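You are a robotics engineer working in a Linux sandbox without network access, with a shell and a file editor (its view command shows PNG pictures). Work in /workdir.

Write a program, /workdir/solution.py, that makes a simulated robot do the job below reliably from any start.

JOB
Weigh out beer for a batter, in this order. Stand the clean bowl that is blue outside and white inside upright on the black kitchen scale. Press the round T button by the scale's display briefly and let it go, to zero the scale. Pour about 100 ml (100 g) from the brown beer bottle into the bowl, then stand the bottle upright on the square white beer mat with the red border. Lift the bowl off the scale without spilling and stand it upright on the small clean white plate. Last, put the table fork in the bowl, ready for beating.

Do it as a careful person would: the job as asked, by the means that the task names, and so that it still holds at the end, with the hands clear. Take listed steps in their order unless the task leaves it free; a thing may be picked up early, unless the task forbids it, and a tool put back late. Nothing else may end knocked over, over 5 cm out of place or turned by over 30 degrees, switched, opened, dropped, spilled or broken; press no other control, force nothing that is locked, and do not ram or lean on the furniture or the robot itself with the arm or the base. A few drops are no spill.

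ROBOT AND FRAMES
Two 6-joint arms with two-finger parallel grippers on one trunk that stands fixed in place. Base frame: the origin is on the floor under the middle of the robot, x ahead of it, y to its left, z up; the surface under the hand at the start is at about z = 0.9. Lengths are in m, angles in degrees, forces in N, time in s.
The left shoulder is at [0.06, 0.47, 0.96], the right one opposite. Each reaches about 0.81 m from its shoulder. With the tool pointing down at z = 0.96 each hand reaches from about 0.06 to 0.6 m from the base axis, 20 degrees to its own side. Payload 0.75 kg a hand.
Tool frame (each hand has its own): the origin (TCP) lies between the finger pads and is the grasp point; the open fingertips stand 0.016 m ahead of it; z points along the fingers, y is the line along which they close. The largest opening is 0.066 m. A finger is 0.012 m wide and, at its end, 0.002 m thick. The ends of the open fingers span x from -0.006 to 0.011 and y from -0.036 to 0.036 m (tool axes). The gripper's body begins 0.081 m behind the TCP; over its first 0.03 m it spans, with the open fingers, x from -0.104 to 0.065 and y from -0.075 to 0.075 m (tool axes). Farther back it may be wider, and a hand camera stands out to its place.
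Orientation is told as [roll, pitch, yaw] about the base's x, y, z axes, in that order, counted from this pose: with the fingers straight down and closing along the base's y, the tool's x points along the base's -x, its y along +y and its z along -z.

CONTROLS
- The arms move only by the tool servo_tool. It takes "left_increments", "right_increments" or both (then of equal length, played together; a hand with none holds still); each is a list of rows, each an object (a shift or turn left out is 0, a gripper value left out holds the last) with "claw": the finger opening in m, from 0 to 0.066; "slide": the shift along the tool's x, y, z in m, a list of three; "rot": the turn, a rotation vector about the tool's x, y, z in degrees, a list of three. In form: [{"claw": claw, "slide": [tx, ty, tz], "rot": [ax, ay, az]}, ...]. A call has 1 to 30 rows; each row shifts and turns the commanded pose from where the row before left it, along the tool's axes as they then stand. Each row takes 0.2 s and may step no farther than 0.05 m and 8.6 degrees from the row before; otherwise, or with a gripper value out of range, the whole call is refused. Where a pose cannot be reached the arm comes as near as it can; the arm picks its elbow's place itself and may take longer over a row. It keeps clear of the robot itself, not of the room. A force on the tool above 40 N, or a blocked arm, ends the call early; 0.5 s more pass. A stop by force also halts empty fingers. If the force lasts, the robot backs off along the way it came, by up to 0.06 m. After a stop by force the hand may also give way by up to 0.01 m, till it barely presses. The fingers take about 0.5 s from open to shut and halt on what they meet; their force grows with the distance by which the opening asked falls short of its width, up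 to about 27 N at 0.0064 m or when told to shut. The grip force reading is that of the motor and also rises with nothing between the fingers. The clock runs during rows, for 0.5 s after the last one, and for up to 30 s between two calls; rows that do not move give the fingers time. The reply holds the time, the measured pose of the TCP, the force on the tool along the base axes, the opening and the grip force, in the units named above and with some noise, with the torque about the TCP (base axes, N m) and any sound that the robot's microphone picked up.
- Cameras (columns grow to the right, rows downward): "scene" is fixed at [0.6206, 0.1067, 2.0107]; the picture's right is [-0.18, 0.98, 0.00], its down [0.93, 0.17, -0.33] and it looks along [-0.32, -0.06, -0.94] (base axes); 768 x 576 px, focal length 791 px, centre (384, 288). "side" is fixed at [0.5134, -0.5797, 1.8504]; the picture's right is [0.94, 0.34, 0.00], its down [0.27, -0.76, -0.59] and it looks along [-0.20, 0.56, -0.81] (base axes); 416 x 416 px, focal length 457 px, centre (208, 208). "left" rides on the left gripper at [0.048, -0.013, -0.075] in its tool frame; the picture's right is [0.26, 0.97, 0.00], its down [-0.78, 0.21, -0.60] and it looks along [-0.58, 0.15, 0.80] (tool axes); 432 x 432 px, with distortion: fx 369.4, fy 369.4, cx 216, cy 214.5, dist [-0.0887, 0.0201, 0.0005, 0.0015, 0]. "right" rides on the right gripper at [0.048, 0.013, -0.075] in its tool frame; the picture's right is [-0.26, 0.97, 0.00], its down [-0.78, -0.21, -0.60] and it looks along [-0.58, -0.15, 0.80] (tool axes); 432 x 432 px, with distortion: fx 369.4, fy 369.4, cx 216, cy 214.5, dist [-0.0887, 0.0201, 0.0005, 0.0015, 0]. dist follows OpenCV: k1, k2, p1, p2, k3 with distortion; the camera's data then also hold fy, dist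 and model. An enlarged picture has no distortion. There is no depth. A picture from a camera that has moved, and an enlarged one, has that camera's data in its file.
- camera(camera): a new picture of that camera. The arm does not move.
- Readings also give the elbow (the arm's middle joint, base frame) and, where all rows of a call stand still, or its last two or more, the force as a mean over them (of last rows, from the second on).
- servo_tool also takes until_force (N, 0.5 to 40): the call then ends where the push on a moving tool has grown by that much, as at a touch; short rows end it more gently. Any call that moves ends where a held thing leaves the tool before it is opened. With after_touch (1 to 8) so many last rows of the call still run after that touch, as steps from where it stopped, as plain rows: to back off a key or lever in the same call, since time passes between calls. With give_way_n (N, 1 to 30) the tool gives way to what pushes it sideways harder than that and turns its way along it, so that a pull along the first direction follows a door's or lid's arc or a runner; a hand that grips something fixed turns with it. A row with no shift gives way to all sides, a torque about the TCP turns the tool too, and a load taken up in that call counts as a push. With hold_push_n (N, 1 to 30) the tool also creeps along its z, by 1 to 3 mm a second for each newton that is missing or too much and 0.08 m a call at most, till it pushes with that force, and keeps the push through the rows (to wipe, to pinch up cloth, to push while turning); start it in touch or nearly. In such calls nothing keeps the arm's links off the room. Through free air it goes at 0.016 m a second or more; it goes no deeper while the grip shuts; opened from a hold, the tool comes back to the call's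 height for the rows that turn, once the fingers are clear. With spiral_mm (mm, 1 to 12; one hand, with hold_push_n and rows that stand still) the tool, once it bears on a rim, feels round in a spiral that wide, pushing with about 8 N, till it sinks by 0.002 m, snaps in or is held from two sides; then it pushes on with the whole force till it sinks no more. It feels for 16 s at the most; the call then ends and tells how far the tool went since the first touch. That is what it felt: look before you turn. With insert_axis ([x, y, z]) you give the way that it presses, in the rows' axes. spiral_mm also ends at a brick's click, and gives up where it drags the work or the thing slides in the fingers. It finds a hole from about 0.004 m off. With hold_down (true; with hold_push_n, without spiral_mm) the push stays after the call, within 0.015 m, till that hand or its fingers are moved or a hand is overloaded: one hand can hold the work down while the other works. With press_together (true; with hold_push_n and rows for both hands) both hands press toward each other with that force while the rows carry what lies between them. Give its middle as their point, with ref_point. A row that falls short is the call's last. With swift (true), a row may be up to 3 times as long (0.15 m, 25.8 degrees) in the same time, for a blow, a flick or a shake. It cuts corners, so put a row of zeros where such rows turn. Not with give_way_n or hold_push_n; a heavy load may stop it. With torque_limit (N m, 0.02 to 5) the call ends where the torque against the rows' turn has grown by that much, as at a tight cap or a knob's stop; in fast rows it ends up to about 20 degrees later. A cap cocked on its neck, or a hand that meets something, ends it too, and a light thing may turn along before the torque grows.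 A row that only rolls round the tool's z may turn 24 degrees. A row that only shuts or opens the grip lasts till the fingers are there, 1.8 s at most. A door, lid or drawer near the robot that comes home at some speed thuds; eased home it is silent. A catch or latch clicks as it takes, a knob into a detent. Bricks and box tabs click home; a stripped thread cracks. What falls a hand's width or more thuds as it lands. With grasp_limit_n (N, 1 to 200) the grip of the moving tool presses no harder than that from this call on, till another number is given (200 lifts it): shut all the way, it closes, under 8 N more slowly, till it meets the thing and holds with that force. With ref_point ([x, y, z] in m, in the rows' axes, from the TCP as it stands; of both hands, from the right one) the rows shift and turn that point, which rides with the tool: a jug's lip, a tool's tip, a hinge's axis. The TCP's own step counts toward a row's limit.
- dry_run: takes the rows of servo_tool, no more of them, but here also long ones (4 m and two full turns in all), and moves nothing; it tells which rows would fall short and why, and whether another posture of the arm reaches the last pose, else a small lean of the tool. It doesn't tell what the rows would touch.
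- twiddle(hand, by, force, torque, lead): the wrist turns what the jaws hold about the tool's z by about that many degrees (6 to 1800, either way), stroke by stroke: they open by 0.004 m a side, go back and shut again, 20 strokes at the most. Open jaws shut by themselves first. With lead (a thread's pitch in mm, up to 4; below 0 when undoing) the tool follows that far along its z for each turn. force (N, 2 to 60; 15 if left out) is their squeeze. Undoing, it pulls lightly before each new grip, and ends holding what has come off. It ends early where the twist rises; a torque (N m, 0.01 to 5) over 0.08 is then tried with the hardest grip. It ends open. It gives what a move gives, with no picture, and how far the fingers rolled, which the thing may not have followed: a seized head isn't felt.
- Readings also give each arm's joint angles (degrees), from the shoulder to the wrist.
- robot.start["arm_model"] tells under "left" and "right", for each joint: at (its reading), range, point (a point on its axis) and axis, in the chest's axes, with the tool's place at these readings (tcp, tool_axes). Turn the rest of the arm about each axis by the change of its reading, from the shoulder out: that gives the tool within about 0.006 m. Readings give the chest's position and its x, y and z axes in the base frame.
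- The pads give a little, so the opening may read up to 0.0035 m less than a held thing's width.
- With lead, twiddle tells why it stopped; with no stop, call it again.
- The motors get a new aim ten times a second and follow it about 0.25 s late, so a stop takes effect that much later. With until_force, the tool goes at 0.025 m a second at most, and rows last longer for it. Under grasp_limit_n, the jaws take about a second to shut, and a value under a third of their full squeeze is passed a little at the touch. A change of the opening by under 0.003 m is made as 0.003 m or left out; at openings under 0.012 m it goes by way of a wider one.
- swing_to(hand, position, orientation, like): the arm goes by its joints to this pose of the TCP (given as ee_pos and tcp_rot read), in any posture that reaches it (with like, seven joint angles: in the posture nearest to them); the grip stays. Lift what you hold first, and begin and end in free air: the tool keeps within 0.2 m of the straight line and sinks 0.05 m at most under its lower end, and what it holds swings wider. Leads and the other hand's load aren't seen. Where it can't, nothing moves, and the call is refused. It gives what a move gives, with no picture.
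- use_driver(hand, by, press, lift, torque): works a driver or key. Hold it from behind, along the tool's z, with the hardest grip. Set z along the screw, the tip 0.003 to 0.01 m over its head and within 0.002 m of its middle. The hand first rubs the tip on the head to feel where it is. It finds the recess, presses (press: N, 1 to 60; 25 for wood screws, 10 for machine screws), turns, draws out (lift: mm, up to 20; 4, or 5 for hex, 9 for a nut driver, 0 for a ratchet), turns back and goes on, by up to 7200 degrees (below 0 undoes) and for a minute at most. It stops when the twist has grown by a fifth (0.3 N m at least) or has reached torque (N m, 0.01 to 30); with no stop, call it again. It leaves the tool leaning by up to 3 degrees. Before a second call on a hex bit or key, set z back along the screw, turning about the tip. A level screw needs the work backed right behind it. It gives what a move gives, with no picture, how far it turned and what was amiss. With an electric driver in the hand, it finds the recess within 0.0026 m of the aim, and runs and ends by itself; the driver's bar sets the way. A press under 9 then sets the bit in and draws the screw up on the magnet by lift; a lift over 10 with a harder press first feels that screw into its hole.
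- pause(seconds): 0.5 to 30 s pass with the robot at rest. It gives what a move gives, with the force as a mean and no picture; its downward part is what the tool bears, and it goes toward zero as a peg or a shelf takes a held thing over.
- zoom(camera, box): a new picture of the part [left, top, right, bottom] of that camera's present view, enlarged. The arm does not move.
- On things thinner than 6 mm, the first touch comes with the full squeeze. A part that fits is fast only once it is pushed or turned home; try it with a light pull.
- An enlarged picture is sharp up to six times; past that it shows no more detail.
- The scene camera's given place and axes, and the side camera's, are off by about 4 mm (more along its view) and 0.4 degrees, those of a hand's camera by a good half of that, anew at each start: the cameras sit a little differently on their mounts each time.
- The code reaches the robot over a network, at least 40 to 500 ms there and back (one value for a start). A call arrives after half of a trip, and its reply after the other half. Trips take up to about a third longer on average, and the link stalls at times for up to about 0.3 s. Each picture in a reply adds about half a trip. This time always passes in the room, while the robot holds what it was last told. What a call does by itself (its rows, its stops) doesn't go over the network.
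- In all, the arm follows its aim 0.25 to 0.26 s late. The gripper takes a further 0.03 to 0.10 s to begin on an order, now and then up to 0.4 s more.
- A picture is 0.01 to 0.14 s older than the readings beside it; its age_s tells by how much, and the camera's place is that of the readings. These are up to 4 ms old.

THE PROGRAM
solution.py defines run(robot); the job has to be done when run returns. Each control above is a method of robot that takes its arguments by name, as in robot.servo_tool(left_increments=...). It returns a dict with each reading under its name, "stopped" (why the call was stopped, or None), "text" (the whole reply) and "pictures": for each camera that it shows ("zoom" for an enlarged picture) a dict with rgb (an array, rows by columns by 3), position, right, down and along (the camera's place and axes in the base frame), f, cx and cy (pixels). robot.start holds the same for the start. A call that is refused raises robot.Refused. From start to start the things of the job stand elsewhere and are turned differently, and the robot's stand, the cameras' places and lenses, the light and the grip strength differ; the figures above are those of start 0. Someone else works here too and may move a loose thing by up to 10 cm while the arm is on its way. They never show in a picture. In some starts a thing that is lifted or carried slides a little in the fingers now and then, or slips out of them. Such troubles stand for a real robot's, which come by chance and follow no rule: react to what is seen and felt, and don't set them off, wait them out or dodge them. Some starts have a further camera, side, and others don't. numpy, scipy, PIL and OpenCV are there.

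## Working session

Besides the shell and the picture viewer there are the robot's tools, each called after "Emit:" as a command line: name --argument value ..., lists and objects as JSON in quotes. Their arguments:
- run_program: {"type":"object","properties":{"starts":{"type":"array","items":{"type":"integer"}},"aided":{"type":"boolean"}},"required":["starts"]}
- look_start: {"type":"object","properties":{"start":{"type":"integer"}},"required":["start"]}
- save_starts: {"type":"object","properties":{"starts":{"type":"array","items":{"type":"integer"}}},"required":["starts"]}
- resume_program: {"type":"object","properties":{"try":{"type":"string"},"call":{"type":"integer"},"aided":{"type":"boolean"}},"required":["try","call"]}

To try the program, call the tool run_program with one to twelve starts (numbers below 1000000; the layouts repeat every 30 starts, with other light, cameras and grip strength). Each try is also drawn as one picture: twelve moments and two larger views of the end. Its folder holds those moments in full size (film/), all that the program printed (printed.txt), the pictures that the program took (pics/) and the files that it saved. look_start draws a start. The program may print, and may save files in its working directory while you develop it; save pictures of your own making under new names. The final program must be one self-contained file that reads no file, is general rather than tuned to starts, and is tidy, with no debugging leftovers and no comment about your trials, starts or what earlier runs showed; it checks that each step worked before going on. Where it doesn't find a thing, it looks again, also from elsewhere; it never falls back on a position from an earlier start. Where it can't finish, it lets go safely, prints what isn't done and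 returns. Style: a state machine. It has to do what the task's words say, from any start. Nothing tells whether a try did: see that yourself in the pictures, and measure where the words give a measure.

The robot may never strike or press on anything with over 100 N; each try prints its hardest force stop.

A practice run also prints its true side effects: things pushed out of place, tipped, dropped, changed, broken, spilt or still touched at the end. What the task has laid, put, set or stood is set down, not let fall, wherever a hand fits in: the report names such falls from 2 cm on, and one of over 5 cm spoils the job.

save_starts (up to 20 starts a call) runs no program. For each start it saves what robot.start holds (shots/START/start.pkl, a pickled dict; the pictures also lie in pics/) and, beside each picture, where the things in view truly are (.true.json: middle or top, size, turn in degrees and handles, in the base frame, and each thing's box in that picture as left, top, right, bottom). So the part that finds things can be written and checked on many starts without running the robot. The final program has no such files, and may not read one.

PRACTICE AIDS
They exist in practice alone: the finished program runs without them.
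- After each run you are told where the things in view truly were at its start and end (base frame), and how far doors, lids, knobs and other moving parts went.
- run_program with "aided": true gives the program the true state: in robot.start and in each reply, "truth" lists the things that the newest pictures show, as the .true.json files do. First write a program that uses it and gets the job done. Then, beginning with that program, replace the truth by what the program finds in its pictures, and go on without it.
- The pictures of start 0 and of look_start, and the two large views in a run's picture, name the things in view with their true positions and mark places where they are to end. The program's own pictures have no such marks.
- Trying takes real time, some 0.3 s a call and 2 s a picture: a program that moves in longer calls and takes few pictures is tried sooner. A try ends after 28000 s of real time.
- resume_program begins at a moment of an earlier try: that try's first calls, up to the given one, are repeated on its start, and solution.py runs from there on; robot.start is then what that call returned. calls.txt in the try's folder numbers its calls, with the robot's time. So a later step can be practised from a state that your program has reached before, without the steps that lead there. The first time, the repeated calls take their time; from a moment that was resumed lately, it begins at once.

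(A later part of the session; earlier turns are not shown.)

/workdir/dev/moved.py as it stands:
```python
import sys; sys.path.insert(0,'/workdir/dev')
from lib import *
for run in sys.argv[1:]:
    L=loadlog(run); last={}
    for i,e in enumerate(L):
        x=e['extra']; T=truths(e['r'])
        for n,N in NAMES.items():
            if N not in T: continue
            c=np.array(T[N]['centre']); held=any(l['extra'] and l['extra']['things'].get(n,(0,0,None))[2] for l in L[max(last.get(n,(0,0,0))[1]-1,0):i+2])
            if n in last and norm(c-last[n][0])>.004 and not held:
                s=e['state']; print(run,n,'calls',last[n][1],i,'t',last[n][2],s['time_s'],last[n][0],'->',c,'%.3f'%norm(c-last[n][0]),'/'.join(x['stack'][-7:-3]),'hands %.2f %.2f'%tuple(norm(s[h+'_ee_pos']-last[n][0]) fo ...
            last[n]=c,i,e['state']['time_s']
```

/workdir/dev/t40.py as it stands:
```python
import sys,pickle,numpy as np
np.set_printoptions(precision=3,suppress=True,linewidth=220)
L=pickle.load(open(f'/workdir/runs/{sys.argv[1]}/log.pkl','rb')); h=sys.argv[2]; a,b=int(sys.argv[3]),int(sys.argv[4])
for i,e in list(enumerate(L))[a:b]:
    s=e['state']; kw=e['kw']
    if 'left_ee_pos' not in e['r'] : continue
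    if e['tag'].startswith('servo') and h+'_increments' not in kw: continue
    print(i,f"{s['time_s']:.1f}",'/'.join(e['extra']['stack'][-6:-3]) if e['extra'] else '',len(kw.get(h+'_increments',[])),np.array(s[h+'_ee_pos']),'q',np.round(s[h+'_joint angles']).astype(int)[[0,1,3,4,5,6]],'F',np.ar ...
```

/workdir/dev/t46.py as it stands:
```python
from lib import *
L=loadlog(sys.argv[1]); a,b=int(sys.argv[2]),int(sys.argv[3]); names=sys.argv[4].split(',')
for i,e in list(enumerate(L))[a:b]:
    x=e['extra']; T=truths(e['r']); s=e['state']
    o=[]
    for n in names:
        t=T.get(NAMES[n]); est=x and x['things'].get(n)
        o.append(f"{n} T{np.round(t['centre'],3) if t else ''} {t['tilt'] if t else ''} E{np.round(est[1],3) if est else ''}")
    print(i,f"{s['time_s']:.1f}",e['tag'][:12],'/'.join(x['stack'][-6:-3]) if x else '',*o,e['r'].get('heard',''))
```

Emit:
run_program --starts '[19,29,21,22,24,27,30,31,34,14,37,39]' --aided true

```text
start 19: the program ran to its end; ended at 299 s after 229 calls; force stops 0; side effects: none; picture: runs/014_start19/film.png
truly, at the start (base frame, m): cereal bowl middle [0.351, 0.166, 0.934], turned 135.0 degrees; kitchen scale pan top [0.428, -0.04, 0.918], turned -90.0 degrees; kitchen scale tare button middle [0.324, -0.095, 0.919], slid to -0.0 (shut 0.0, open 0.002); beer bottle middle [0.517, 0.16, 1.004], turned 164.0 degrees; beer mat middle [0.372, 0.328, 0.902], turned 144.0 degrees; side plate top [0.42, -0.24, 0.906], turned -90.0 degrees; table fork middle [0.272, -0.302, 0.907], turned -98.0 degrees; dish brush middle [0.371, -0.705, 0.916], turned 0.0 degrees; kitchen scale middle [0.41, -0.04, 0.909], turned -90.0 degrees; side plate middle [0.42, -0.24, 0.91], turned -90.0 degrees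; relief valve middle [0.628, -0.513, 0.96], slid to -0.0 (shut 0.0, open 0.008); sprayer plunger middle [0.615, -0.529, 0.928], slid to 0.0 (shut 0.0, open 0.085); sprayer pump head middle [0.639, -0.422, 0.945], turned -5.0 degrees; funnel middle [0.605, -0.665, 0.962], turned -90.0 degrees; thumb lever middle [0.661, -0.53, 0.912], turned to -0.0 degrees (shut 0.0, open 14.0)
truly, at the end (base frame, m): cereal bowl middle [0.42, -0.239, 0.94], turned 82.0 degrees; kitchen scale pan top [0.428, -0.04, 0.918], turned -90.0 degrees; kitchen scale tare button middle [0.324, -0.095, 0.919], slid to -0.0 (shut 0.0, open 0.002); beer bottle middle [0.372, 0.33, 1.006], turned -171.0 degrees; beer mat middle [0.372, 0.328, 0.902], turned 144.0 degrees; side plate top [0.42, -0.24, 0.906], turned -90.0 degrees; table fork middle [0.446, -0.195, 0.964], turned -121.0 degrees; dish brush middle [0.371, -0.705, 0.916], turned 0.0 degrees
truly, parts that move: kitchen scale tare button slides from 0 (shut) to 2 (open) mm: -0 at the start, -0 to -0 on the way, -0 at the end; relief valve slides from 0 (shut) to 8 (open) mm: -0 at the start, -0 to -0 on the way, -0 at the end; sprayer plunger slides from 0 (shut) to 85 (open) mm: 0 at the start, 0 to 0 on the way, 0 at the end; thumb lever turns from 0 (shut) to 14 (open) degrees: -0 at the start, -0 to -0 on the way, -0 at the end; dishwasher start button slides from 0 (shut) to 2 (open) mm: -0 at the start, -0 to -0 on the way, -0 at the end

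start 29: the program ran to its end; ended at 405 s after 233 calls; force stops 0; side effects: none; picture: runs/014_start29/film.png
truly, at the start (base frame, m): cereal bowl middle [0.318, 0.113, 0.934], turned 24.0 degrees; kitchen scale pan top [0.428, -0.09, 0.918], turned -90.0 degrees; kitchen scale tare button middle [0.324, -0.145, 0.919], slid to -0.0 (shut 0.0, open 0.002); beer bottle middle [0.479, 0.105, 1.004], turned -150.0 degrees; beer mat middle [0.272, 0.308, 0.901], turned 171.0 degrees; side plate top [0.42, -0.29, 0.906], turned -90.0 degrees; table fork middle [0.28, -0.269, 0.907], turned -90.0 degrees; kitchen scale middle [0.41, -0.09, 0.909], turned -90.0 degrees; side plate middle [0.42, -0.29, 0.91], turned -90.0 degrees
truly, at the end (base frame, m): cereal bowl middle [0.419, -0.289, 0.94], turned -40.0 degrees; kitchen scale pan top [0.428, -0.09, 0.918], turned -90.0 degrees; kitchen scale tare button middle [0.324, -0.145, 0.919], slid to -0.0 (shut 0.0, open 0.002); beer bottle middle [0.273, 0.305, 1.005], turned -128.0 degrees; beer mat middle [0.272, 0.308, 0.901], turned 171.0 degrees; side plate top [0.42, -0.29, 0.906], turned -90.0 degrees; table fork middle [0.445, -0.24, 0.963], turned -120.0 degrees; spoon middle [0.375, 0.8, 0.909], turned -78.0 degrees; sink plug middle [0.365, 0.63, 0.913], turned -90.0 degrees; dish brush middle [0.371, -0.755, 0.916], turned 0.0 degrees
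truly, parts that move: kitchen scale tare button slides from 0 (shut) to 2 (open) mm: -0 at the start, -0 to -0 on the way, -0 at the end; dishwasher power button slides from 0 (shut) to 2 (open) mm: -0 at the start, -0 to -0 on the way, -0 at the end; dishwasher program dial turns from 0 (shut) to 240 (open) degrees: 0 at the start, 0 to 0 on the way, 0 at the end; dishwasher start button slides from 0 (shut) to 2 (open) mm: -0 at the start, -0 to -0 on the way, -0 at the end; sprayer plunger slides from 0 (shut) to 85 (open) mm: 0 at the start, 0 to 0 on the way, 0 at the end; dishwasher door turns from 0 (shut) to 88 (open) degrees: -0 at the start, -0 to -0 on the way, -0 at the end

start 21: the program ran to its end; ended at 372 s after 227 calls; force stops 0; side effects: none; picture: runs/014_start21/film.png
truly, at the start (base frame, m): cereal bowl middle [0.406, 0.157, 0.934], turned -82.0 degrees; kitchen scale pan top [0.478, -0.04, 0.918], turned -90.0 degrees; kitchen scale tare button middle [0.374, -0.095, 0.919], slid to -0.0 (shut 0.0, open 0.002); beer bottle middle [0.553, 0.159, 1.004], turned 112.0 degrees; beer mat middle [0.343, 0.337, 0.901], turned 4.0 degrees; side plate top [0.47, -0.24, 0.906], turned -90.0 degrees; table fork middle [0.327, -0.303, 0.907], turned -82.0 degrees; kitchen scale middle [0.46, -0.04, 0.909], turned -90.0 degrees; side plate middle [0.47, -0.24, 0.91], turned -90.0 degrees; dishwasher program dial middle [0.298, -0.208, 0.777], turned to 0.0 degrees (shut 0.0, open 240.0)
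truly, at the end (base frame, m): cereal bowl middle [0.472, -0.239, 0.94], turned -116.0 degrees; kitchen scale pan top [0.478, -0.04, 0.918], turned -90.0 degrees; kitchen scale tare button middle [0.374, -0.095, 0.919], slid to -0.0 (shut 0.0, open 0.002); beer bottle middle [0.344, 0.334, 1.005], turned 142.0 degrees; beer mat middle [0.343, 0.337, 0.901], turned 4.0 degrees; side plate top [0.47, -0.24, 0.906], turned -90.0 degrees; table fork middle [0.49, -0.191, 0.964], turned -110.0 degrees; sink plug middle [0.415, 0.68, 0.913], turned -90.0 degrees; spoon middle [0.425, 0.85, 0.909], turned -78.0 degrees; dish brush middle [0.421, -0.705, 0.916], turned 0.0 degrees
truly, parts that move: kitchen scale tare button slides from 0 (shut) to 2 (open) mm: -0 at the start, -0 to -0 on the way, -0 at the end; dishwasher program dial turns from 0 (shut) to 240 (open) degrees: 0 at the start, 0 to 0 on the way, 0 at the end; relief valve slides from 0 (shut) to 8 (open) mm: -0 at the start, -0 to -0 on the way, -0 at the end; sprayer plunger slides from 0 (shut) to 85 (open) mm: 0 at the start, 0 to 0 on the way, 0 at the end; soap pump slides from 0 (shut) to 11 (open) mm: -0 at the start, -0 to -0 on the way, -0 at the end; thumb lever turns from 0 (shut) to 14 (open) degrees: -0 at the start, -0 to -0 on the way, -0 at the end; dishwasher start button slides from 0 (shut) to 2 (open) mm: -0 at the start, -0 to -0 on the way, -0 at the end

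start 22: the program ran to its end; ended at 337 s after 226 calls; force stops 0; side effects: none; picture: runs/014_start22/film.png
truly, at the start (base frame, m): cereal bowl middle [0.334, 0.196, 0.934], turned -69.0 degrees; kitchen scale pan top [0.428, -0.04, 0.918], turned -90.0 degrees; kitchen scale tare button middle [0.324, -0.095, 0.919], slid to -0.0 (shut 0.0, open 0.002); beer bottle middle [0.515, 0.154, 1.004], turned -106.0 degrees; beer mat middle [0.312, 0.404, 0.901], turned -157.0 degrees; side plate top [0.42, -0.24, 0.906], turned -90.0 degrees; table fork middle [0.249, -0.239, 0.907], turned -89.0 degrees; dish brush middle [0.371, -0.705, 0.916], turned 0.0 degrees; side plate middle [0.42, -0.24, 0.91], turned -90.0 degrees; kitchen scale middle [0.41, -0.04, 0.909], turned -90.0 degrees; relief valve middle [0.628, -0.513, 0.96], slid to -0.0 (shut 0.0, open 0.008); sprayer plunger middle [0.615, -0.529, 0.928], slid to 0.0 (shut 0.0, open 0.085); sprayer pump head middle [0.639, -0.422, 0.945], turned -5.0 degrees; funnel middle [0.605, -0.665, 0.962], turned -90.0 degrees; patterned tumbler middle [0.652, 0.109, 0.946], turned -78.0 degrees; thumb lever middle [0.661, -0.53, 0.912], turned to -0.0 degrees (shut 0.0, open 14.0)
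truly, at the end (base frame, m): cereal bowl middle [0.421, -0.241, 0.94], turned -115.0 degrees; kitchen scale pan top [0.428, -0.04, 0.918], turned -90.0 degrees; kitchen scale tare button middle [0.324, -0.095, 0.919], slid to -0.0 (shut 0.0, open 0.002); beer bottle middle [0.302, 0.401, 1.005], turned -75.0 degrees; beer mat middle [0.312, 0.404, 0.901], turned -157.0 degrees; side plate top [0.42, -0.24, 0.906], turned -90.0 degrees; table fork middle [0.45, -0.194, 0.963], turned -122.0 degrees; dish brush middle [0.371, -0.705, 0.916], turned 0.0 degrees
truly, parts that move: kitchen scale tare button slides from 0 (shut) to 2 (open) mm: -0 at the start, -0 to -0 on the way, -0 at the end; relief valve slides from 0 (shut) to 8 (open) mm: -0 at the start, -0 to -0 on the way, -0 at the end; sprayer plunger slides from 0 (shut) to 85 (open) mm: 0 at the start, 0 to 0 on the way, 0 at the end; thumb lever turns from 0 (shut) to 14 (open) degrees: -0 at the start, -0 to -0 on the way, -0 at the end; soap pump slides from 0 (shut) to 11 (open) mm: -0 at the start, -0 to -0 on the way, -0 at the end; dishwasher start button slides from 0 (shut) to 2 (open) mm: -0 at the start, -0 to -0 on the way, -0 at the end

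start 24: the program ran to its end; ended at 326 s after 234 calls; force stops 0; side effects: none; picture: runs/014_start24/film.png
truly, at the start (base frame, m): cereal bowl middle [0.323, 0.211, 0.934], turned -132.0 degrees; kitchen scale pan top [0.428, -0.04, 0.918], turned -90.0 degrees; kitchen scale tare button middle [0.324, -0.095, 0.919], slid to -0.0 (shut 0.0, open 0.002); beer bottle middle [0.491, 0.098, 1.004], turned 177.0 degrees; beer mat middle [0.345, 0.442, 0.901], turned 138.0 degrees; side plate top [0.408, -0.258, 0.906], turned -88.0 degrees; table fork middle [0.248, -0.182, 0.907], turned -89.0 degrees; side plate middle [0.408, -0.258, 0.91], turned -88.0 degrees; dish brush middle [0.371, -0.705, 0.916], turned 0.0 degrees; kitchen scale middle [0.41, -0.04, 0.909], turned -90.0 degrees; relief valve middle [0.628, -0.513, 0.96], slid to -0.0 (shut 0.0, open 0.008); sprayer plunger middle [0.615, -0.529, 0.928], slid to 0.0 (shut 0.0, open 0.085); sprayer pump head middle [0.639, -0.422, 0.945], turned -5.0 degrees; funnel middle [0.605, -0.665, 0.962], turned -90.0 degrees; thumb lever middle [0.661, -0.53, 0.912], turned to -0.0 degrees (shut 0.0, open 14.0)
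truly, at the end (base frame, m): cereal bowl middle [0.407, -0.257, 0.94], turned 176.0 degrees; kitchen scale pan top [0.428, -0.04, 0.918], turned -90.0 degrees; kitchen scale tare button middle [0.324, -0.095, 0.919], slid to -0.0 (shut 0.0, open 0.002); beer bottle middle [0.348, 0.439, 1.005], turned -127.0 degrees; beer mat middle [0.345, 0.442, 0.901], turned 138.0 degrees; side plate top [0.408, -0.258, 0.906], turned -88.0 degrees; table fork middle [0.443, -0.215, 0.964], turned -131.0 degrees; dish brush middle [0.371, -0.705, 0.916], turned 0.0 degrees
truly, parts that move: kitchen scale tare button slides from 0 (shut) to 2 (open) mm: -0 at the start, -0 to -0 on the way, -0 at the end; relief valve slides from 0 (shut) to 8 (open) mm: -0 at the start, -0 to -0 on the way, -0 at the end; sprayer plunger slides from 0 (shut) to 85 (open) mm: 0 at the start, 0 to 0 on the way, 0 at the end; thumb lever turns from 0 (shut) to 14 (open) degrees: -0 at the start, -0 to -0 on the way, -0 at the end; mixer tap spout turns from 0 (shut) to 60 (open) degrees: 24 at the start, 24 to 24 on the way, 24 at the end; soap pump slides from 0 (shut) to 11 (open) mm: -0 at the start, -0 to -0 on the way, -0 at the end; dishwasher start button slides from 0 (shut) to 2 (open) mm: -0 at the start, -0 to -0 on the way, -0 at the end

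start 27: the program ran to its end; ended at 456 s after 329 calls; force stops 0; side effects: none; picture: runs/014_start27/film.png
truly, at the start (base frame, m): cereal bowl middle [0.351, 0.202, 0.934], turned -128.0 degrees; kitchen scale pan top [0.428, -0.04, 0.918], turned -90.0 degrees; kitchen scale tare button middle [0.324, -0.095, 0.919], slid to -0.0 (shut 0.0, open 0.002); beer bottle middle [0.535, 0.126, 1.004], turned -58.0 degrees; beer mat middle [0.345, 0.428, 0.901], turned 28.0 degrees; side plate top [0.42, -0.24, 0.906], turned -90.0 degrees; table fork middle [0.258, -0.26, 0.907], turned -101.0 degrees; dish brush middle [0.371, -0.705, 0.916], turned 0.0 degrees; side plate middle [0.42, -0.24, 0.91], turned -90.0 degrees; kitchen scale middle [0.41, -0.04, 0.909], turned -90.0 degrees; relief valve middle [0.628, -0.513, 0.96], slid to -0.0 (shut 0.0, open 0.008); sprayer plunger middle [0.615, -0.529, 0.928], slid to 0.0 (shut 0.0, open 0.085); sprayer pump head middle [0.639, -0.422, 0.945], turned -5.0 degrees; funnel middle [0.605, -0.665, 0.962], turned -90.0 degrees; patterned tumbler middle [0.652, 0.109, 0.946], turned -78.0 degrees; thumb lever middle [0.661, -0.53, 0.912], turned to -0.0 degrees (shut 0.0, open 14.0)
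truly, at the end (base frame, m): cereal bowl middle [0.421, -0.241, 0.94], turned 179.0 degrees; kitchen scale pan top [0.428, -0.04, 0.918], turned -90.0 degrees; kitchen scale tare button middle [0.324, -0.095, 0.919], slid to -0.0 (shut 0.0, open 0.002); beer bottle middle [0.34, 0.42, 1.005], turned -8.0 degrees; beer mat middle [0.345, 0.428, 0.901], turned 28.0 degrees; side plate top [0.42, -0.24, 0.906], turned -90.0 degrees; table fork middle [0.457, -0.199, 0.963], turned -131.0 degrees; dish brush middle [0.371, -0.705, 0.916], turned 0.0 degrees
truly, parts that move: kitchen scale tare button slides from 0 (shut) to 2 (open) mm: -0 at the start, -0 to -0 on the way, -0 at the end; relief valve slides from 0 (shut) to 8 (open) mm: -0 at the start, -0 to -0 on the way, -0 at the end; sprayer plunger slides from 0 (shut) to 85 (open) mm: 0 at the start, 0 to 0 on the way, 0 at the end; thumb lever turns from 0 (shut) to 14 (open) degrees: -0 at the start, -0 to -0 on the way, -0 at the end; soap pump slides from 0 (shut) to 11 (open) mm: -0 at the start, -0 to -0 on the way, -0 at the end; dishwasher start button slides from 0 (shut) to 2 (open) mm: -0 at the start, -0 to -0 on the way, -0 at the end; dishwasher door turns from 0 (shut) to 88 (open) degrees: -0 at the start, -0 to -0 on the way, -0 at the end

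start 30: the program ran to its end; ended at 374 s after 229 calls; force stops 0; side effects: none; picture: runs/014_start30/film.png
truly, at the start (base frame, m): cereal bowl middle [0.336, 0.206, 0.934], turned -51.0 degrees; kitchen scale pan top [0.428, -0.04, 0.918], turned -90.0 degrees; kitchen scale tare button middle [0.324, -0.095, 0.919], slid to -0.0 (shut 0.0, open 0.002); beer bottle middle [0.522, 0.165, 1.004], turned -103.0 degrees; beer mat middle [0.339, 0.39, 0.901], turned 51.0 degrees; side plate top [0.42, -0.24, 0.906], turned -90.0 degrees; table fork middle [0.261, -0.242, 0.907], turned -93.0 degrees; kitchen scale middle [0.41, -0.04, 0.909], turned -90.0 degrees; dish brush middle [0.371, -0.705, 0.916], turned 0.0 degrees; side plate middle [0.42, -0.24, 0.91], turned -90.0 degrees; relief valve middle [0.628, -0.513, 0.96], slid to -0.0 (shut 0.0, open 0.008); sprayer plunger middle [0.615, -0.529, 0.928], slid to 0.0 (shut 0.0, open 0.085); sprayer pump head middle [0.639, -0.422, 0.945], turned -5.0 degrees; funnel middle [0.605, -0.665, 0.962], turned -90.0 degrees; thumb lever middle [0.661, -0.53, 0.912], turned to -0.0 degrees (shut 0.0, open 14.0)
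truly, at the end (base frame, m): cereal bowl middle [0.419, -0.239, 0.94], turned -101.0 degrees; kitchen scale pan top [0.428, -0.04, 0.918], turned -90.0 degrees; kitchen scale tare button middle [0.324, -0.095, 0.919], slid to -0.0 (shut 0.0, open 0.002); beer bottle middle [0.337, 0.385, 1.005], turned -69.0 degrees; beer mat middle [0.339, 0.39, 0.901], turned 52.0 degrees; side plate top [0.42, -0.24, 0.906], turned -90.0 degrees; table fork middle [0.446, -0.191, 0.963], turned -118.0 degrees; sink plug middle [0.365, 0.68, 0.913], turned -90.0 degrees; dish brush middle [0.371, -0.705, 0.916], turned 0.0 degrees; spoon middle [0.375, 0.85, 0.909], turned -78.0 degrees
truly, parts that move: kitchen scale tare button slides from 0 (shut) to 2 (open) mm: -0 at the start, -0 to -0 on the way, -0 at the end; relief valve slides from 0 (shut) to 8 (open) mm: -0 at the start, -0 to -0 on the way, -0 at the end; sprayer plunger slides from 0 (shut) to 85 (open) mm: 0 at the start, 0 to 0 on the way, 0 at the end; thumb lever turns from 0 (shut) to 14 (open) degrees: -0 at the start, -0 to -0 on the way, -0 at the end; dishwasher start button slides from 0 (shut) to 2 (open) mm: -0 at the start, -0 to -0 on the way, -0 at the end

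start 31: the program ran to its end; ended at 312 s after 234 calls; force stops 0; side effects: none; picture: runs/014_start31/film.png
truly, at the start (base frame, m): cereal bowl middle [0.313, 0.196, 0.934], turned 83.0 degrees; kitchen scale pan top [0.428, -0.04, 0.918], turned -90.0 degrees; kitchen scale tare button middle [0.324, -0.095, 0.919], slid to -0.0 (shut 0.0, open 0.002); beer bottle middle [0.546, 0.179, 1.004], turned 143.0 degrees; beer mat middle [0.315, 0.352, 0.901], turned 53.0 degrees; side plate top [0.42, -0.24, 0.906], turned -90.0 degrees; table fork middle [0.257, -0.233, 0.907], turned -97.0 degrees; dish brush middle [0.371, -0.705, 0.916], turned 0.0 degrees; side plate middle [0.42, -0.24, 0.91], turned -90.0 degrees; kitchen scale middle [0.41, -0.04, 0.909], turned -90.0 degrees; relief valve middle [0.628, -0.513, 0.96], slid to -0.0 (shut 0.0, open 0.008); sprayer plunger middle [0.615, -0.529, 0.928], slid to 0.0 (shut 0.0, open 0.085); sprayer pump head middle [0.639, -0.422, 0.945], turned -5.0 degrees; funnel middle [0.605, -0.665, 0.962], turned -90.0 degrees; patterned tumbler middle [0.652, 0.109, 0.946], turned -78.0 degrees; thumb lever middle [0.661, -0.53, 0.912], turned to -0.0 degrees (shut 0.0, open 14.0)
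truly, at the end (base frame, m): cereal bowl middle [0.421, -0.239, 0.94], turned 35.0 degrees; kitchen scale pan top [0.428, -0.04, 0.918], turned -90.0 degrees; kitchen scale tare button middle [0.324, -0.095, 0.919], slid to -0.0 (shut 0.0, open 0.002); beer bottle middle [0.315, 0.35, 1.005], turned 156.0 degrees; beer mat middle [0.315, 0.352, 0.901], turned 53.0 degrees; side plate top [0.42, -0.24, 0.906], turned -90.0 degrees; table fork middle [0.455, -0.201, 0.964], turned -131.0 degrees; sink plug middle [0.365, 0.68, 0.913], turned -90.0 degrees; dish brush middle [0.371, -0.705, 0.916], turned 0.0 degrees; spoon middle [0.375, 0.85, 0.909], turned -78.0 degrees
truly, parts that move: kitchen scale tare button slides from 0 (shut) to 2 (open) mm: -0 at the start, -0 to -0 on the way, -0 at the end; relief valve slides from 0 (shut) to 8 (open) mm: -0 at the start, -0 to -0 on the way, -0 at the end; sprayer plunger slides from 0 (shut) to 85 (open) mm: 0 at the start, 0 to 0 on the way, 0 at the end; thumb lever turns from 0 (shut) to 14 (open) degrees: -0 at the start, -0 to -0 on the way, -0 at the end; soap pump slides from 0 (shut) to 11 (open) mm: -0 at the start, -0 to -0 on the way, -0 at the end; dishwasher start button slides from 0 (shut) to 2 (open) mm: -0 at the start, -0 to -0 on the way, -0 at the end; dishwasher door turns from 0 (shut) to 88 (open) degrees: -0 at the start, -0 to -0 on the way, -0 at the end

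start 34: the program ran to its end; ended at 387 s after 269 calls; force stops 0; side effects: none; picture: runs/014_start34/film.png
truly, at the start (base frame, m): cereal bowl middle [0.368, 0.071, 0.934], turned 81.0 degrees; kitchen scale pan top [0.428, -0.14, 0.918], turned -90.0 degrees; kitchen scale tare button middle [0.324, -0.195, 0.919], slid to -0.0 (shut 0.0, open 0.002); beer bottle middle [0.548, 0.025, 1.004], turned -102.0 degrees; beer mat middle [0.284, 0.337, 0.901], turned -12.0 degrees; side plate top [0.42, -0.34, 0.906], turned -90.0 degrees; table fork middle [0.266, -0.303, 0.907], turned -91.0 degrees; sink plug middle [0.365, 0.58, 0.913], turned -90.0 degrees; kitchen scale middle [0.41, -0.14, 0.909], turned -90.0 degrees; spoon middle [0.375, 0.75, 0.909], turned -78.0 degrees; side plate middle [0.42, -0.34, 0.91], turned -90.0 degrees
truly, at the end (base frame, m): cereal bowl middle [0.421, -0.339, 0.94], turned 19.0 degrees; kitchen scale pan top [0.428, -0.14, 0.918], turned -90.0 degrees; kitchen scale tare button middle [0.324, -0.195, 0.919], slid to -0.0 (shut 0.0, open 0.002); beer bottle middle [0.285, 0.331, 1.005], turned -57.0 degrees; beer mat middle [0.284, 0.337, 0.901], turned -12.0 degrees; side plate top [0.42, -0.34, 0.906], turned -90.0 degrees; table fork middle [0.458, -0.298, 0.963], turned -129.0 degrees; spoon middle [0.375, 0.75, 0.909], turned -78.0 degrees; sink plug middle [0.365, 0.58, 0.913], turned -90.0 degrees; dish brush middle [0.371, -0.805, 0.916], turned 0.0 degrees
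truly, parts that move: kitchen scale tare button slides from 0 (shut) to 2 (open) mm: -0 at the start, -0 to -0 on the way, -0 at the end; relief valve slides from 0 (shut) to 8 (open) mm: -0 at the start, -0 to -0 on the way, -0 at the end; dishwasher power button slides from 0 (shut) to 2 (open) mm: -0 at the start, -0 to -0 on the way, -0 at the end; dishwasher program dial turns from 0 (shut) to 240 (open) degrees: 0 at the start, 0 to 0 on the way, 0 at the end; soap pump slides from 0 (shut) to 11 (open) mm: -0 at the start, -0 to -0 on the way, -0 at the end; dishwasher start button slides from 0 (shut) to 2 (open) mm: -0 at the start, -0 to -0 on the way, -0 at the end; sprayer plunger slides from 0 (shut) to 85 (open) mm: 0 at the start, 0 to 0 on the way, 0 at the end; mixer tap spout turns from 0 (shut) to 60 (open) degrees: 24 at the start, 24 to 24 on the way, 24 at the end

start 14: the program ran to its end; ended at 402 s after 240 calls; force stops 0; side effects: none; picture: runs/014_start14/film.png
truly, at the start (base frame, m): cereal bowl middle [0.335, 0.077, 0.934], turned -13.0 degrees; kitchen scale pan top [0.428, -0.14, 0.918], turned -90.0 degrees; kitchen scale tare button middle [0.324, -0.195, 0.919], slid to -0.0 (shut 0.0, open 0.002); beer bottle middle [0.546, 0.011, 1.004], turned 101.0 degrees; beer mat middle [0.289, 0.311, 0.901], turned 85.0 degrees; side plate top [0.411, -0.383, 0.906], turned -92.0 degrees; table fork middle [0.254, -0.394, 0.907], turned -87.0 degrees; kitchen scale middle [0.41, -0.14, 0.909], turned -90.0 degrees; sink plug middle [0.365, 0.58, 0.913], turned -90.0 degrees; side plate middle [0.411, -0.383, 0.91], turned -92.0 degrees; spoon middle [0.375, 0.75, 0.909], turned -78.0 degrees
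truly, at the end (base frame, m): cereal bowl middle [0.413, -0.384, 0.94], turned -99.0 degrees; kitchen scale pan top [0.428, -0.14, 0.918], turned -90.0 degrees; kitchen scale tare button middle [0.324, -0.195, 0.919], slid to -0.0 (shut 0.0, open 0.002); beer bottle middle [0.297, 0.309, 1.005], turned 147.0 degrees; beer mat middle [0.289, 0.311, 0.901], turned 85.0 degrees; side plate top [0.411, -0.383, 0.906], turned -92.0 degrees; table fork middle [0.442, -0.338, 0.964], turned -121.0 degrees; spoon middle [0.375, 0.75, 0.909], turned -78.0 degrees; sink plug middle [0.365, 0.58, 0.913], turned -90.0 degrees; dish brush middle [0.371, -0.805, 0.916], turned 0.0 degrees
truly, parts that move: kitchen scale tare button slides from 0 (shut) to 2 (open) mm: -0 at the start, -0 to -0 on the way, -0 at the end; relief valve slides from 0 (shut) to 8 (open) mm: -0 at the start, -0 to -0 on the way, -0 at the end; sprayer plunger slides from 0 (shut) to 85 (open) mm: 0 at the start, 0 to 0 on the way, 0 at the end; dishwasher power button slides from 0 (shut) to 2 (open) mm: -0 at the start, -0 to -0 on the way, -0 at the end; dishwasher program dial turns from 0 (shut) to 240 (open) degrees: 0 at the start, 0 to 0 on the way, 0 at the end; dishwasher start button slides from 0 (shut) to 2 (open) mm: -0 at the start, -0 to -0 on the way, -0 at the end; soap pump slides from 0 (shut) to 11 (open) mm: -0 at the start, -0 to -0 on the way, -0 at the end; mixer tap spout turns from 0 (shut) to 60 (open) degrees: 24 at the start, 24 to 24 on the way, 24 at the end

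start 37: the program ran to its end; ended at 327 s after 237 calls; force stops 0; side effects: none; picture: runs/014_start37/film.png
truly, at the start (base frame, m): cereal bowl middle [0.412, 0.204, 0.934], turned -168.0 degrees; kitchen scale pan top [0.478, 0.01, 0.918], turned -90.0 degrees; kitchen scale tare button middle [0.374, -0.045, 0.919], slid to -0.0 (shut 0.0, open 0.002); beer bottle middle [0.564, 0.201, 1.004], turned -51.0 degrees; beer mat middle [0.346, 0.431, 0.901], turned 133.0 degrees; side plate top [0.47, -0.19, 0.906], turned -90.0 degrees; table fork middle [0.336, -0.203, 0.907], turned -90.0 degrees; dish brush middle [0.421, -0.655, 0.916], turned 0.0 degrees; kitchen scale middle [0.46, 0.01, 0.909], turned -90.0 degrees; side plate middle [0.47, -0.19, 0.91], turned -90.0 degrees; relief valve middle [0.678, -0.463, 0.96], slid to -0.0 (shut 0.0, open 0.008); sprayer plunger middle [0.665, -0.479, 0.928], slid to 0.0 (shut 0.0, open 0.085); funnel middle [0.655, -0.615, 0.962], turned -90.0 degrees
truly, at the end (base frame, m): cereal bowl middle [0.47, -0.188, 0.94], turned 161.0 degrees; kitchen scale pan top [0.478, 0.01, 0.918], turned -90.0 degrees; kitchen scale tare button middle [0.374, -0.045, 0.919], slid to -0.0 (shut 0.0, open 0.002); beer bottle middle [0.348, 0.43, 1.005], turned -22.0 degrees; beer mat middle [0.346, 0.431, 0.901], turned 133.0 degrees; side plate top [0.47, -0.19, 0.906], turned -90.0 degrees; table fork middle [0.496, -0.145, 0.964], turned -119.0 degrees; sink plug middle [0.415, 0.73, 0.913], turned -90.0 degrees; spoon middle [0.425, 0.9, 0.909], turned -78.0 degrees; dish brush middle [0.421, -0.655, 0.916], turned 0.0 degrees
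truly, parts that move: kitchen scale tare button slides from 0 (shut) to 2 (open) mm: -0 at the start, -0 to -0 on the way, -0 at the end; relief valve slides from 0 (shut) to 8 (open) mm: -0 at the start, -0 to -0 on the way, -0 at the end; sprayer plunger slides from 0 (shut) to 85 (open) mm: 0 at the start, 0 to 0 on the way, 0 at the end; dishwasher start button slides from 0 (shut) to 2 (open) mm: -0 at the start, -0 to -0 on the way, -0 at the end; dishwasher door turns from 0 (shut) to 88 (open) degrees: -0 at the start, -0 to -0 on the way, -0 at the end

start 39: the program ran to its end; ended at 364 s after 267 calls; force stops 0; side effects: none; picture: runs/014_start39/film.png
truly, at the start (base frame, m): cereal bowl middle [0.337, 0.168, 0.934], turned 154.0 degrees; kitchen scale pan top [0.428, -0.04, 0.918], turned -90.0 degrees; kitchen scale tare button middle [0.324, -0.095, 0.919], slid to -0.0 (shut 0.0, open 0.002); beer bottle middle [0.497, 0.123, 1.004], turned 68.0 degrees; beer mat middle [0.372, 0.38, 0.902], turned 159.0 degrees; side plate top [0.42, -0.24, 0.906], turned -90.0 degrees; table fork middle [0.255, -0.172, 0.907], turned -84.0 degrees; kitchen scale middle [0.41, -0.04, 0.909], turned -90.0 degrees; dish brush middle [0.371, -0.705, 0.916], turned 0.0 degrees; side plate middle [0.42, -0.24, 0.91], turned -90.0 degrees; relief valve middle [0.628, -0.513, 0.96], slid to -0.0 (shut 0.0, open 0.008); sprayer plunger middle [0.615, -0.529, 0.928], slid to 0.0 (shut 0.0, open 0.085); sprayer pump head middle [0.639, -0.422, 0.945], turned -5.0 degrees; funnel middle [0.605, -0.665, 0.962], turned -90.0 degrees; thumb lever middle [0.661, -0.53, 0.912], turned to -0.0 degrees (shut 0.0, open 14.0)
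truly, at the end (base frame, m): cereal bowl middle [0.422, -0.24, 0.94], turned 110.0 degrees; kitchen scale pan top [0.428, -0.04, 0.918], turned -90.0 degrees; kitchen scale tare button middle [0.324, -0.095, 0.919], slid to -0.0 (shut 0.0, open 0.002); beer bottle middle [0.367, 0.378, 1.006], turned 101.0 degrees; beer mat middle [0.372, 0.38, 0.902], turned 159.0 degrees; side plate top [0.42, -0.24, 0.906], turned -90.0 degrees; table fork middle [0.448, -0.192, 0.963], turned -120.0 degrees; dish brush middle [0.371, -0.705, 0.916], turned 0.0 degrees
truly, parts that move: kitchen scale tare button slides from 0 (shut) to 2 (open) mm: -0 at the start, -0 to -0 on the way, -0 at the end; relief valve slides from 0 (shut) to 8 (open) mm: -0 at the start, -0 to -0 on the way, -0 at the end; sprayer plunger slides from 0 (shut) to 85 (open) mm: 0 at the start, 0 to 0 on the way, 0 at the end; thumb lever turns from 0 (shut) to 14 (open) degrees: -0 at the start, -0 to -0 on the way, -0 at the end; soap pump slides from 0 (shut) to 11 (open) mm: -0 at the start, -0 to -0 on the way, -0 at the end; dishwasher start button slides from 0 (shut) to 2 (open) mm: -0 at the start, -0 to -0 on the way, -0 at the end
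```

```bash
cd /workdir; export OMP_NUM_THREADS=1 OPENBLAS_NUM_THREADS=1; cat > dev/sum.sh <<'EOF'
cd /workdir/runs; for d in $1_*; do f=$d/out.txt; [ -f $f ] || f=$d/printed.txt; echo "== $d: $(grep -c . $f) lines: $(tail -1 $f | cut -c1-30)"; grep -B1 trouble $f | grep -v '^--' | tr -s ' ' | paste -sd'|' | grep .; done
EOF
bash dev/sum.sh 014; cd dev; R=$(cd ../runs; ls -d 014_*); python3 moved.py $R | cut -c1-200; python3 slides.py $R | sed 's/\[[0-9]* t[0-9]* [a-z_]* d\[[- ]*[0-4] [- ]*[0-4] [- ]*[0-4]\] w[0-9.]* tilt[0-9]* z[0-9.]* \]//g' | grep "start\| d\[" | cut -c1-330
```

```text
== 014_start14: 10 lines: Done: 100 g of beer, bottle on
== 014_start19: 10 lines: Done: 99 g of beer, bottle on 
== 014_start21: 10 lines: Done: 102 g of beer, bottle on
== 014_start22: 10 lines: Done: 100 g of beer, bottle on
== 014_start24: 10 lines: Done: 99 g of beer, bottle on 
== 014_start27: 16 lines: Done: 101 g of beer, bottle on
 55.8 s bowl to scale| 90.5 s trouble: the bowl has slid in the fingers| 109.7 s bowl to scale| 126.2 s trouble: the bowl is not where it was| 359.8 s fork to bowl| 386.8 s trouble: the fork is no longer in the hand
== 014_start29: 10 lines: Done: 101 g of beer, bottle on
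== 014_start30: 10 lines: Done: 100 g of beer, bottle on
== 014_start31: 10 lines: Done: 99 g of beer, bottle on 
== 014_start34: 12 lines: Done: 97 g of beer, bottle on 
 289.8 s fork to bowl| 319.7 s trouble: the fork is no longer in the hand
== 014_start37: 10 lines: Done: 99 g of beer, bottle on 
== 014_start39: 12 lines: Done: 99 g of beer, bottle on 
 216.8 s bowl to plate| 247.8 s trouble: the bowl has slid in the fingers
014_start27 bowl calls 61 62 t 109.7 118.0 [0.361 0.197 0.934] -> [0.325 0.174 0.934] 0.043 run/bowl_to_scale/carry_bowl/travel hands 0.12 0.97
014_start14 
 bottle l t192 w56.8 f32: [-18 -5  2]  [158 t261 pour d[5 -3 2] w56.8 tilt1 z1.075 ] 
014_start19 
 bottle l t139 w58.0 f33: [-15  5 -2]  [148 t188 pour d[-5 4 -2] w57.8 tilt3 z1.072 ]  
014_start21 
 bottle l t160 w56.6 f26: [-17 -2  1]   [150 t239 stand d[6 0 1] w56.3 tilt2 z1.039 ] 
014_start22 
014_start24 
014_start27 
 bowl l t82 w9.7 f33: [ 1 -56 39] [38 t83 shift d[-1 23 25] w17.5 tilt22 z0.944 ] [39 t84 set_down d[ 2 -25 -23] w10.3 tilt4 z0.954 ] 
 fork r t385 w6.8 f33: [0 4 10] [279 t387 shift d[4 -1 39] w0.0 tilt0 z0.907 ] 
014_start29 
014_start30 
014_start31 
014_start34 
 fork r t317 w7.1 f25: [-3 4 10] [216 t318 shift d[6 -1 32] w8.4 tilt3 z0.913 ] [218 t320 fork_to_bowl d[0 2 7] w0.0 tilt0 z0.907 ] 
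014_start37 
014_start39 
 bottle l t144 w56.6 f29: [-16  0  1] [152 t192 pour d[6 1 3] w56.2 tilt2 z1.064 ] 
 bowl r t239 w8.6 f29: [ 1 -56 39] [186 t240 shift d[2 22 24] w16.3 tilt21 z0.962 ] [187 t241 set_down d[ 3 -15 -11] w12.3 tilt8 z0.957 ] [188 t244 set_down d[-1 -10 -13] w8.8 tilt5 z0.955 ] 
```

View /workdir/runs/014_start27/film.png

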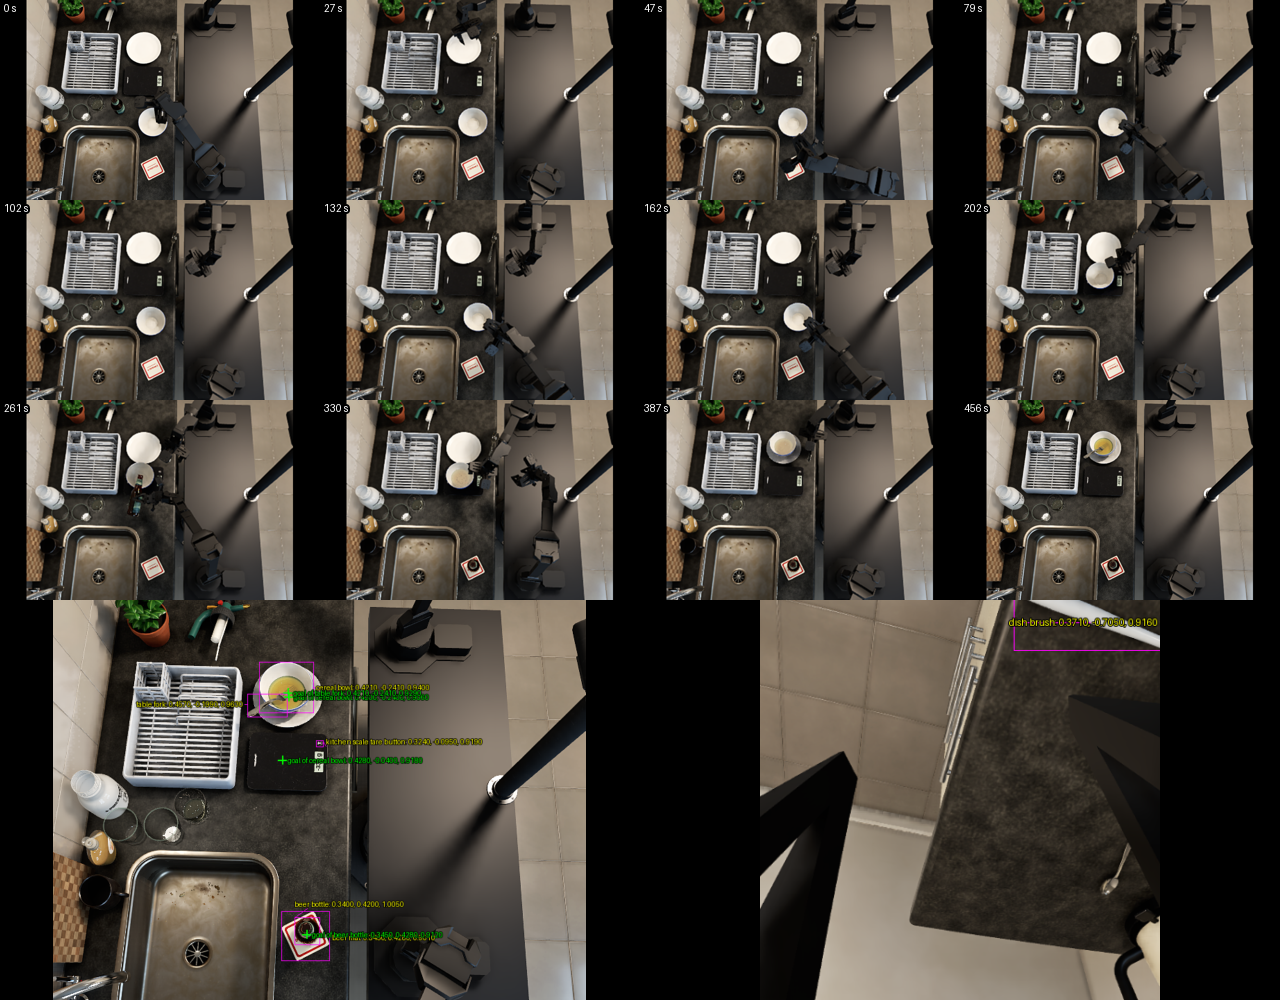

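```bash
cd /workdir/dev; export OMP_NUM_THREADS=1 OPENBLAS_NUM_THREADS=1; cat ../runs/014_start27/printed.txt | tail -5; python3 t46.py 014_start27 36 62 bowl | cut -c1-150 | grep -v "zoom\|camera"; python3 t46.py 014_start39 184 194 bowl | cut -c1-150;  python3 t46.py 014_start34 212 226 fork | cut -c1-150; python3 t40.py 014_start34 right 212 222; cat pourlog.py
```

```text
36 80.5 servo_tool b take/go/move bowl T[0.351 0.202 0.934] 0 E[0.352 0.201 0.9  ] 
37 81.5 servo_tool b bowl_to_scale/carry_bowl/take bowl T[0.354 0.199 0.935] 1 E[0.352 0.201 0.9  ] 
38 83.0 servo_tool b lift/shift/move bowl T[0.345 0.204 0.944] 22 E[0.351 0.201 0.9  ] 
39 84.2 servo_tool b lift/set_down/move bowl T[0.357 0.198 0.954] 4 E[0.351 0.2   0.942] 
40 86.6 servo_tool b lift/set_down/move bowl T[0.358 0.197 0.937] 5 E[0.353 0.202 0.92 ] 
41 87.6 servo_tool b take/lift/set_down bowl T[0.358 0.197 0.937] 5 E[0.354 0.201 0.902] 
42 88.8 servo_tool b lift/set_down/let_go bowl T[0.361 0.197 0.934] 0 E[0.354 0.201 0.902] 
43 90.5 servo_tool b back_off/shift/move bowl T[0.361 0.197 0.934] 0 E[0.354 0.201 0.9  ] 
44 91.7 servo_tool b attempt/recover/let_go bowl T[0.361 0.197 0.934] 0 E[0.354 0.201 0.9  ] 
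45 93.5 servo_tool b back_off/shift/move bowl T[0.361 0.197 0.934] 0 E[0.354 0.201 0.9  ] 
46 94.5 servo_tool b attempt/recover/let_go bowl T[0.361 0.197 0.934] 0 E[0.354 0.201 0.9  ] 
52 101.7 servo_tool b recover/park/travel bowl T[0.361 0.197 0.934] 0 E[0.362 0.196 0.9  ] 
53 108.7 servo_tool b recover/park/travel bowl T[0.361 0.197 0.934] 0 E[0.362 0.196 0.9  ] 
54 109.7 servo_tool b recover/park/travel bowl T[0.361 0.197 0.934] 0 E[0.362 0.196 0.9  ] 
184 237.5 servo_tool b carry_bowl/take/settle bowl T[ 0.426 -0.044  0.952] 0 E[ 0.429 -0.043  0.918] 
185 238.6 servo_tool b bowl_to_plate/carry_bowl/take bowl T[ 0.433 -0.045  0.952] 0 E[ 0.429 -0.043  0.918] 
186 240.0 servo_tool b lift/shift/move bowl T[ 0.423 -0.047  0.962] 21 E[ 0.429 -0.043  0.918] 
187 241.2 servo_tool b lift/set_down/move bowl T[ 0.433 -0.05   0.957] 8 E[ 0.429 -0.043  0.96 ] 
188 243.6 servo_tool b lift/set_down/move bowl T[ 0.436 -0.049  0.955] 5 E[ 0.43  -0.044  0.939] 
189 244.5 servo_tool b take/lift/set_down bowl T[ 0.436 -0.049  0.955] 5 E[ 0.43  -0.043  0.92 ] 
190 246.1 servo_tool b lift/set_down/let_go bowl T[ 0.437 -0.048  0.952] 0 E[ 0.43  -0.043  0.921] 
191 247.8 servo_tool b back_off/shift/move bowl T[ 0.437 -0.048  0.952] 0 E[ 0.43  -0.043  0.918] 
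192 248.8 servo_tool b attempt/recover/let_go bowl T[ 0.437 -0.048  0.952] 0 E[ 0.43  -0.043  0.918] 
193 250.8 servo_tool b attempt/recover/let_go bowl T[ 0.437 -0.048  0.952] 0 E[ 0.43  -0.043  0.918] 
212 313.2 servo_tool f take/go/move fork T[ 0.266 -0.303  0.907] 0 E[ 0.268 -0.306  0.9  ] 
213 314.8 servo_tool f take/go/move fork T[ 0.266 -0.303  0.907] 0 E[ 0.268 -0.306  0.9  ] 
214 315.8 servo_tool f fork_to_bowl/take/settle fork T[ 0.266 -0.303  0.907] 0 E[ 0.268 -0.306  0.9  ] 
215 316.8 servo_tool f run/fork_to_bowl/take fork T[ 0.265 -0.304  0.907] 0 E[ 0.268 -0.306  0.9  ] 
216 318.2 servo_tool f lift/shift/move fork T[ 0.265 -0.311  0.913] 3 E[ 0.269 -0.306  0.9  ] 
217 318.2 zoom scene f confirm/<genexpr>/spots fork T[ 0.263 -0.311  0.909] 2 E[ 0.268 -0.307  0.938] 
218 319.7 servo_tool f run/fork_to_bowl/travel fork T[ 0.263 -0.311  0.907] 0 E[ 0.268 -0.307  0.938] 
219 320.7 servo_tool f attempt/recover/let_go fork T[ 0.263 -0.311  0.907] 0 E[ 0.268 -0.307  0.94 ] 
220 322.1 servo_tool f attempt/recover/let_go fork T[ 0.263 -0.311  0.907] 0 E[ 0.269 -0.306  0.9  ] 
221 323.7 servo_tool f back_off/shift/move fork T[ 0.263 -0.311  0.907] 0 E[ 0.269 -0.306  0.9  ] 
222 323.7 zoom scene f confirm/<genexpr>/spots fork T[ 0.263 -0.311  0.907] 0 E[ 0.269 -0.306  0.9  ] 
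223 323.7 zoom scene f confirm/<genexpr>/spots fork T[ 0.263 -0.311  0.907] 0 E[ 0.269 -0.306  0.9  ] 
224 323.7 zoom scene f confirm/<genexpr>/spots fork T[ 0.263 -0.311  0.907] 0 E[ 0.269 -0.306  0.9  ] 
225 323.7 zoom scene f confirm/<genexpr>/spots fork T[ 0.263 -0.311  0.907] 0 E[ 0.269 -0.306  0.9  ] 
212 313.2 take/go/move 5 [ 0.263 -0.304  0.953] q [ 38 -14 126   2  68 -53] F [-8.3 -7.5 -1.7] w 0.0655  
213 314.8 take/go/move 5 [ 0.263 -0.303  0.919] q [ 38 -11 130   2  61 -53] F [0.5 2.9 6.9] w 0.0267  
214 315.8 fork_to_bowl/take/settle 2 [ 0.265 -0.306  0.918] q [ 38 -10 130   1  61 -53] F [0.4 2.5 5.2] w 0.0267  
215 316.8 run/fork_to_bowl/take 1 [ 0.265 -0.306  0.917] q [ 38 -10 130   1  61 -53] F [0.8 2.2 4.8] w 0.0071  
216 318.2 lift/shift/move 4 [ 0.264 -0.307  0.956] q [ 38 -14 126   1  69 -53] F [ 1.4 -1.3 -9.3] w 0.0084  
218 319.7 run/fork_to_bowl/travel 19 [ 0.264 -0.307  0.957] q [ 38 -14 125   1  70 -53] F [-2.6  0.1 -0.2] w 0.0 stopped in row 1 ( 
220 322.1 attempt/recover/let_go 2 [ 0.264 -0.307  0.958] q [ 38 -14 125   1  70 -53] F [-3.5  0.6  0.3] w 0.0657  
221 323.7 back_off/shift/move 5 [ 0.264 -0.306  1.02 ] q [ 38 -18 116   1  82 -53] F [ 1.6 -0.2 -8.4] w 0.0657  
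from lib import *
def pourlog(run,step=1):
    L=loadlog(run); out=[]
    for i,e in enumerate(L[:-1]):
        if e['extra'] and 'dose' in e['extra']['stack'] and e['r'].get('pictures'):
            x=L[i+1]['extra']; T=truths(e['r']); b=T.get('beer bottle'); R,p,h=x['things']['bottle']; R,p,h=e['extra']['things']['bottle']
            rim=x['things']['bowl'][1]+.0685*UP; m=(p+R[:,2]*.207-rim)*1000
            out.append(f"{i}:{e['state']['time_s']:.0f}s {e['extra']['tilt']:.1f}/{np.degrees(np.arccos(R[2,2])):.0f}/{b['tilt'] if b else '-'} {x['grams']}g"+(f" m{m.round().astype(int)}"+(f" d{((p+R[:,2]*.1035-b['centre'])*1000).round().astype(int)}" if b else '') if len(out)%6==0 else ''))
    print(run,' | '.join(out).replace('  ',' '))
for r in sys.argv[1:]: pourlog(r)
```

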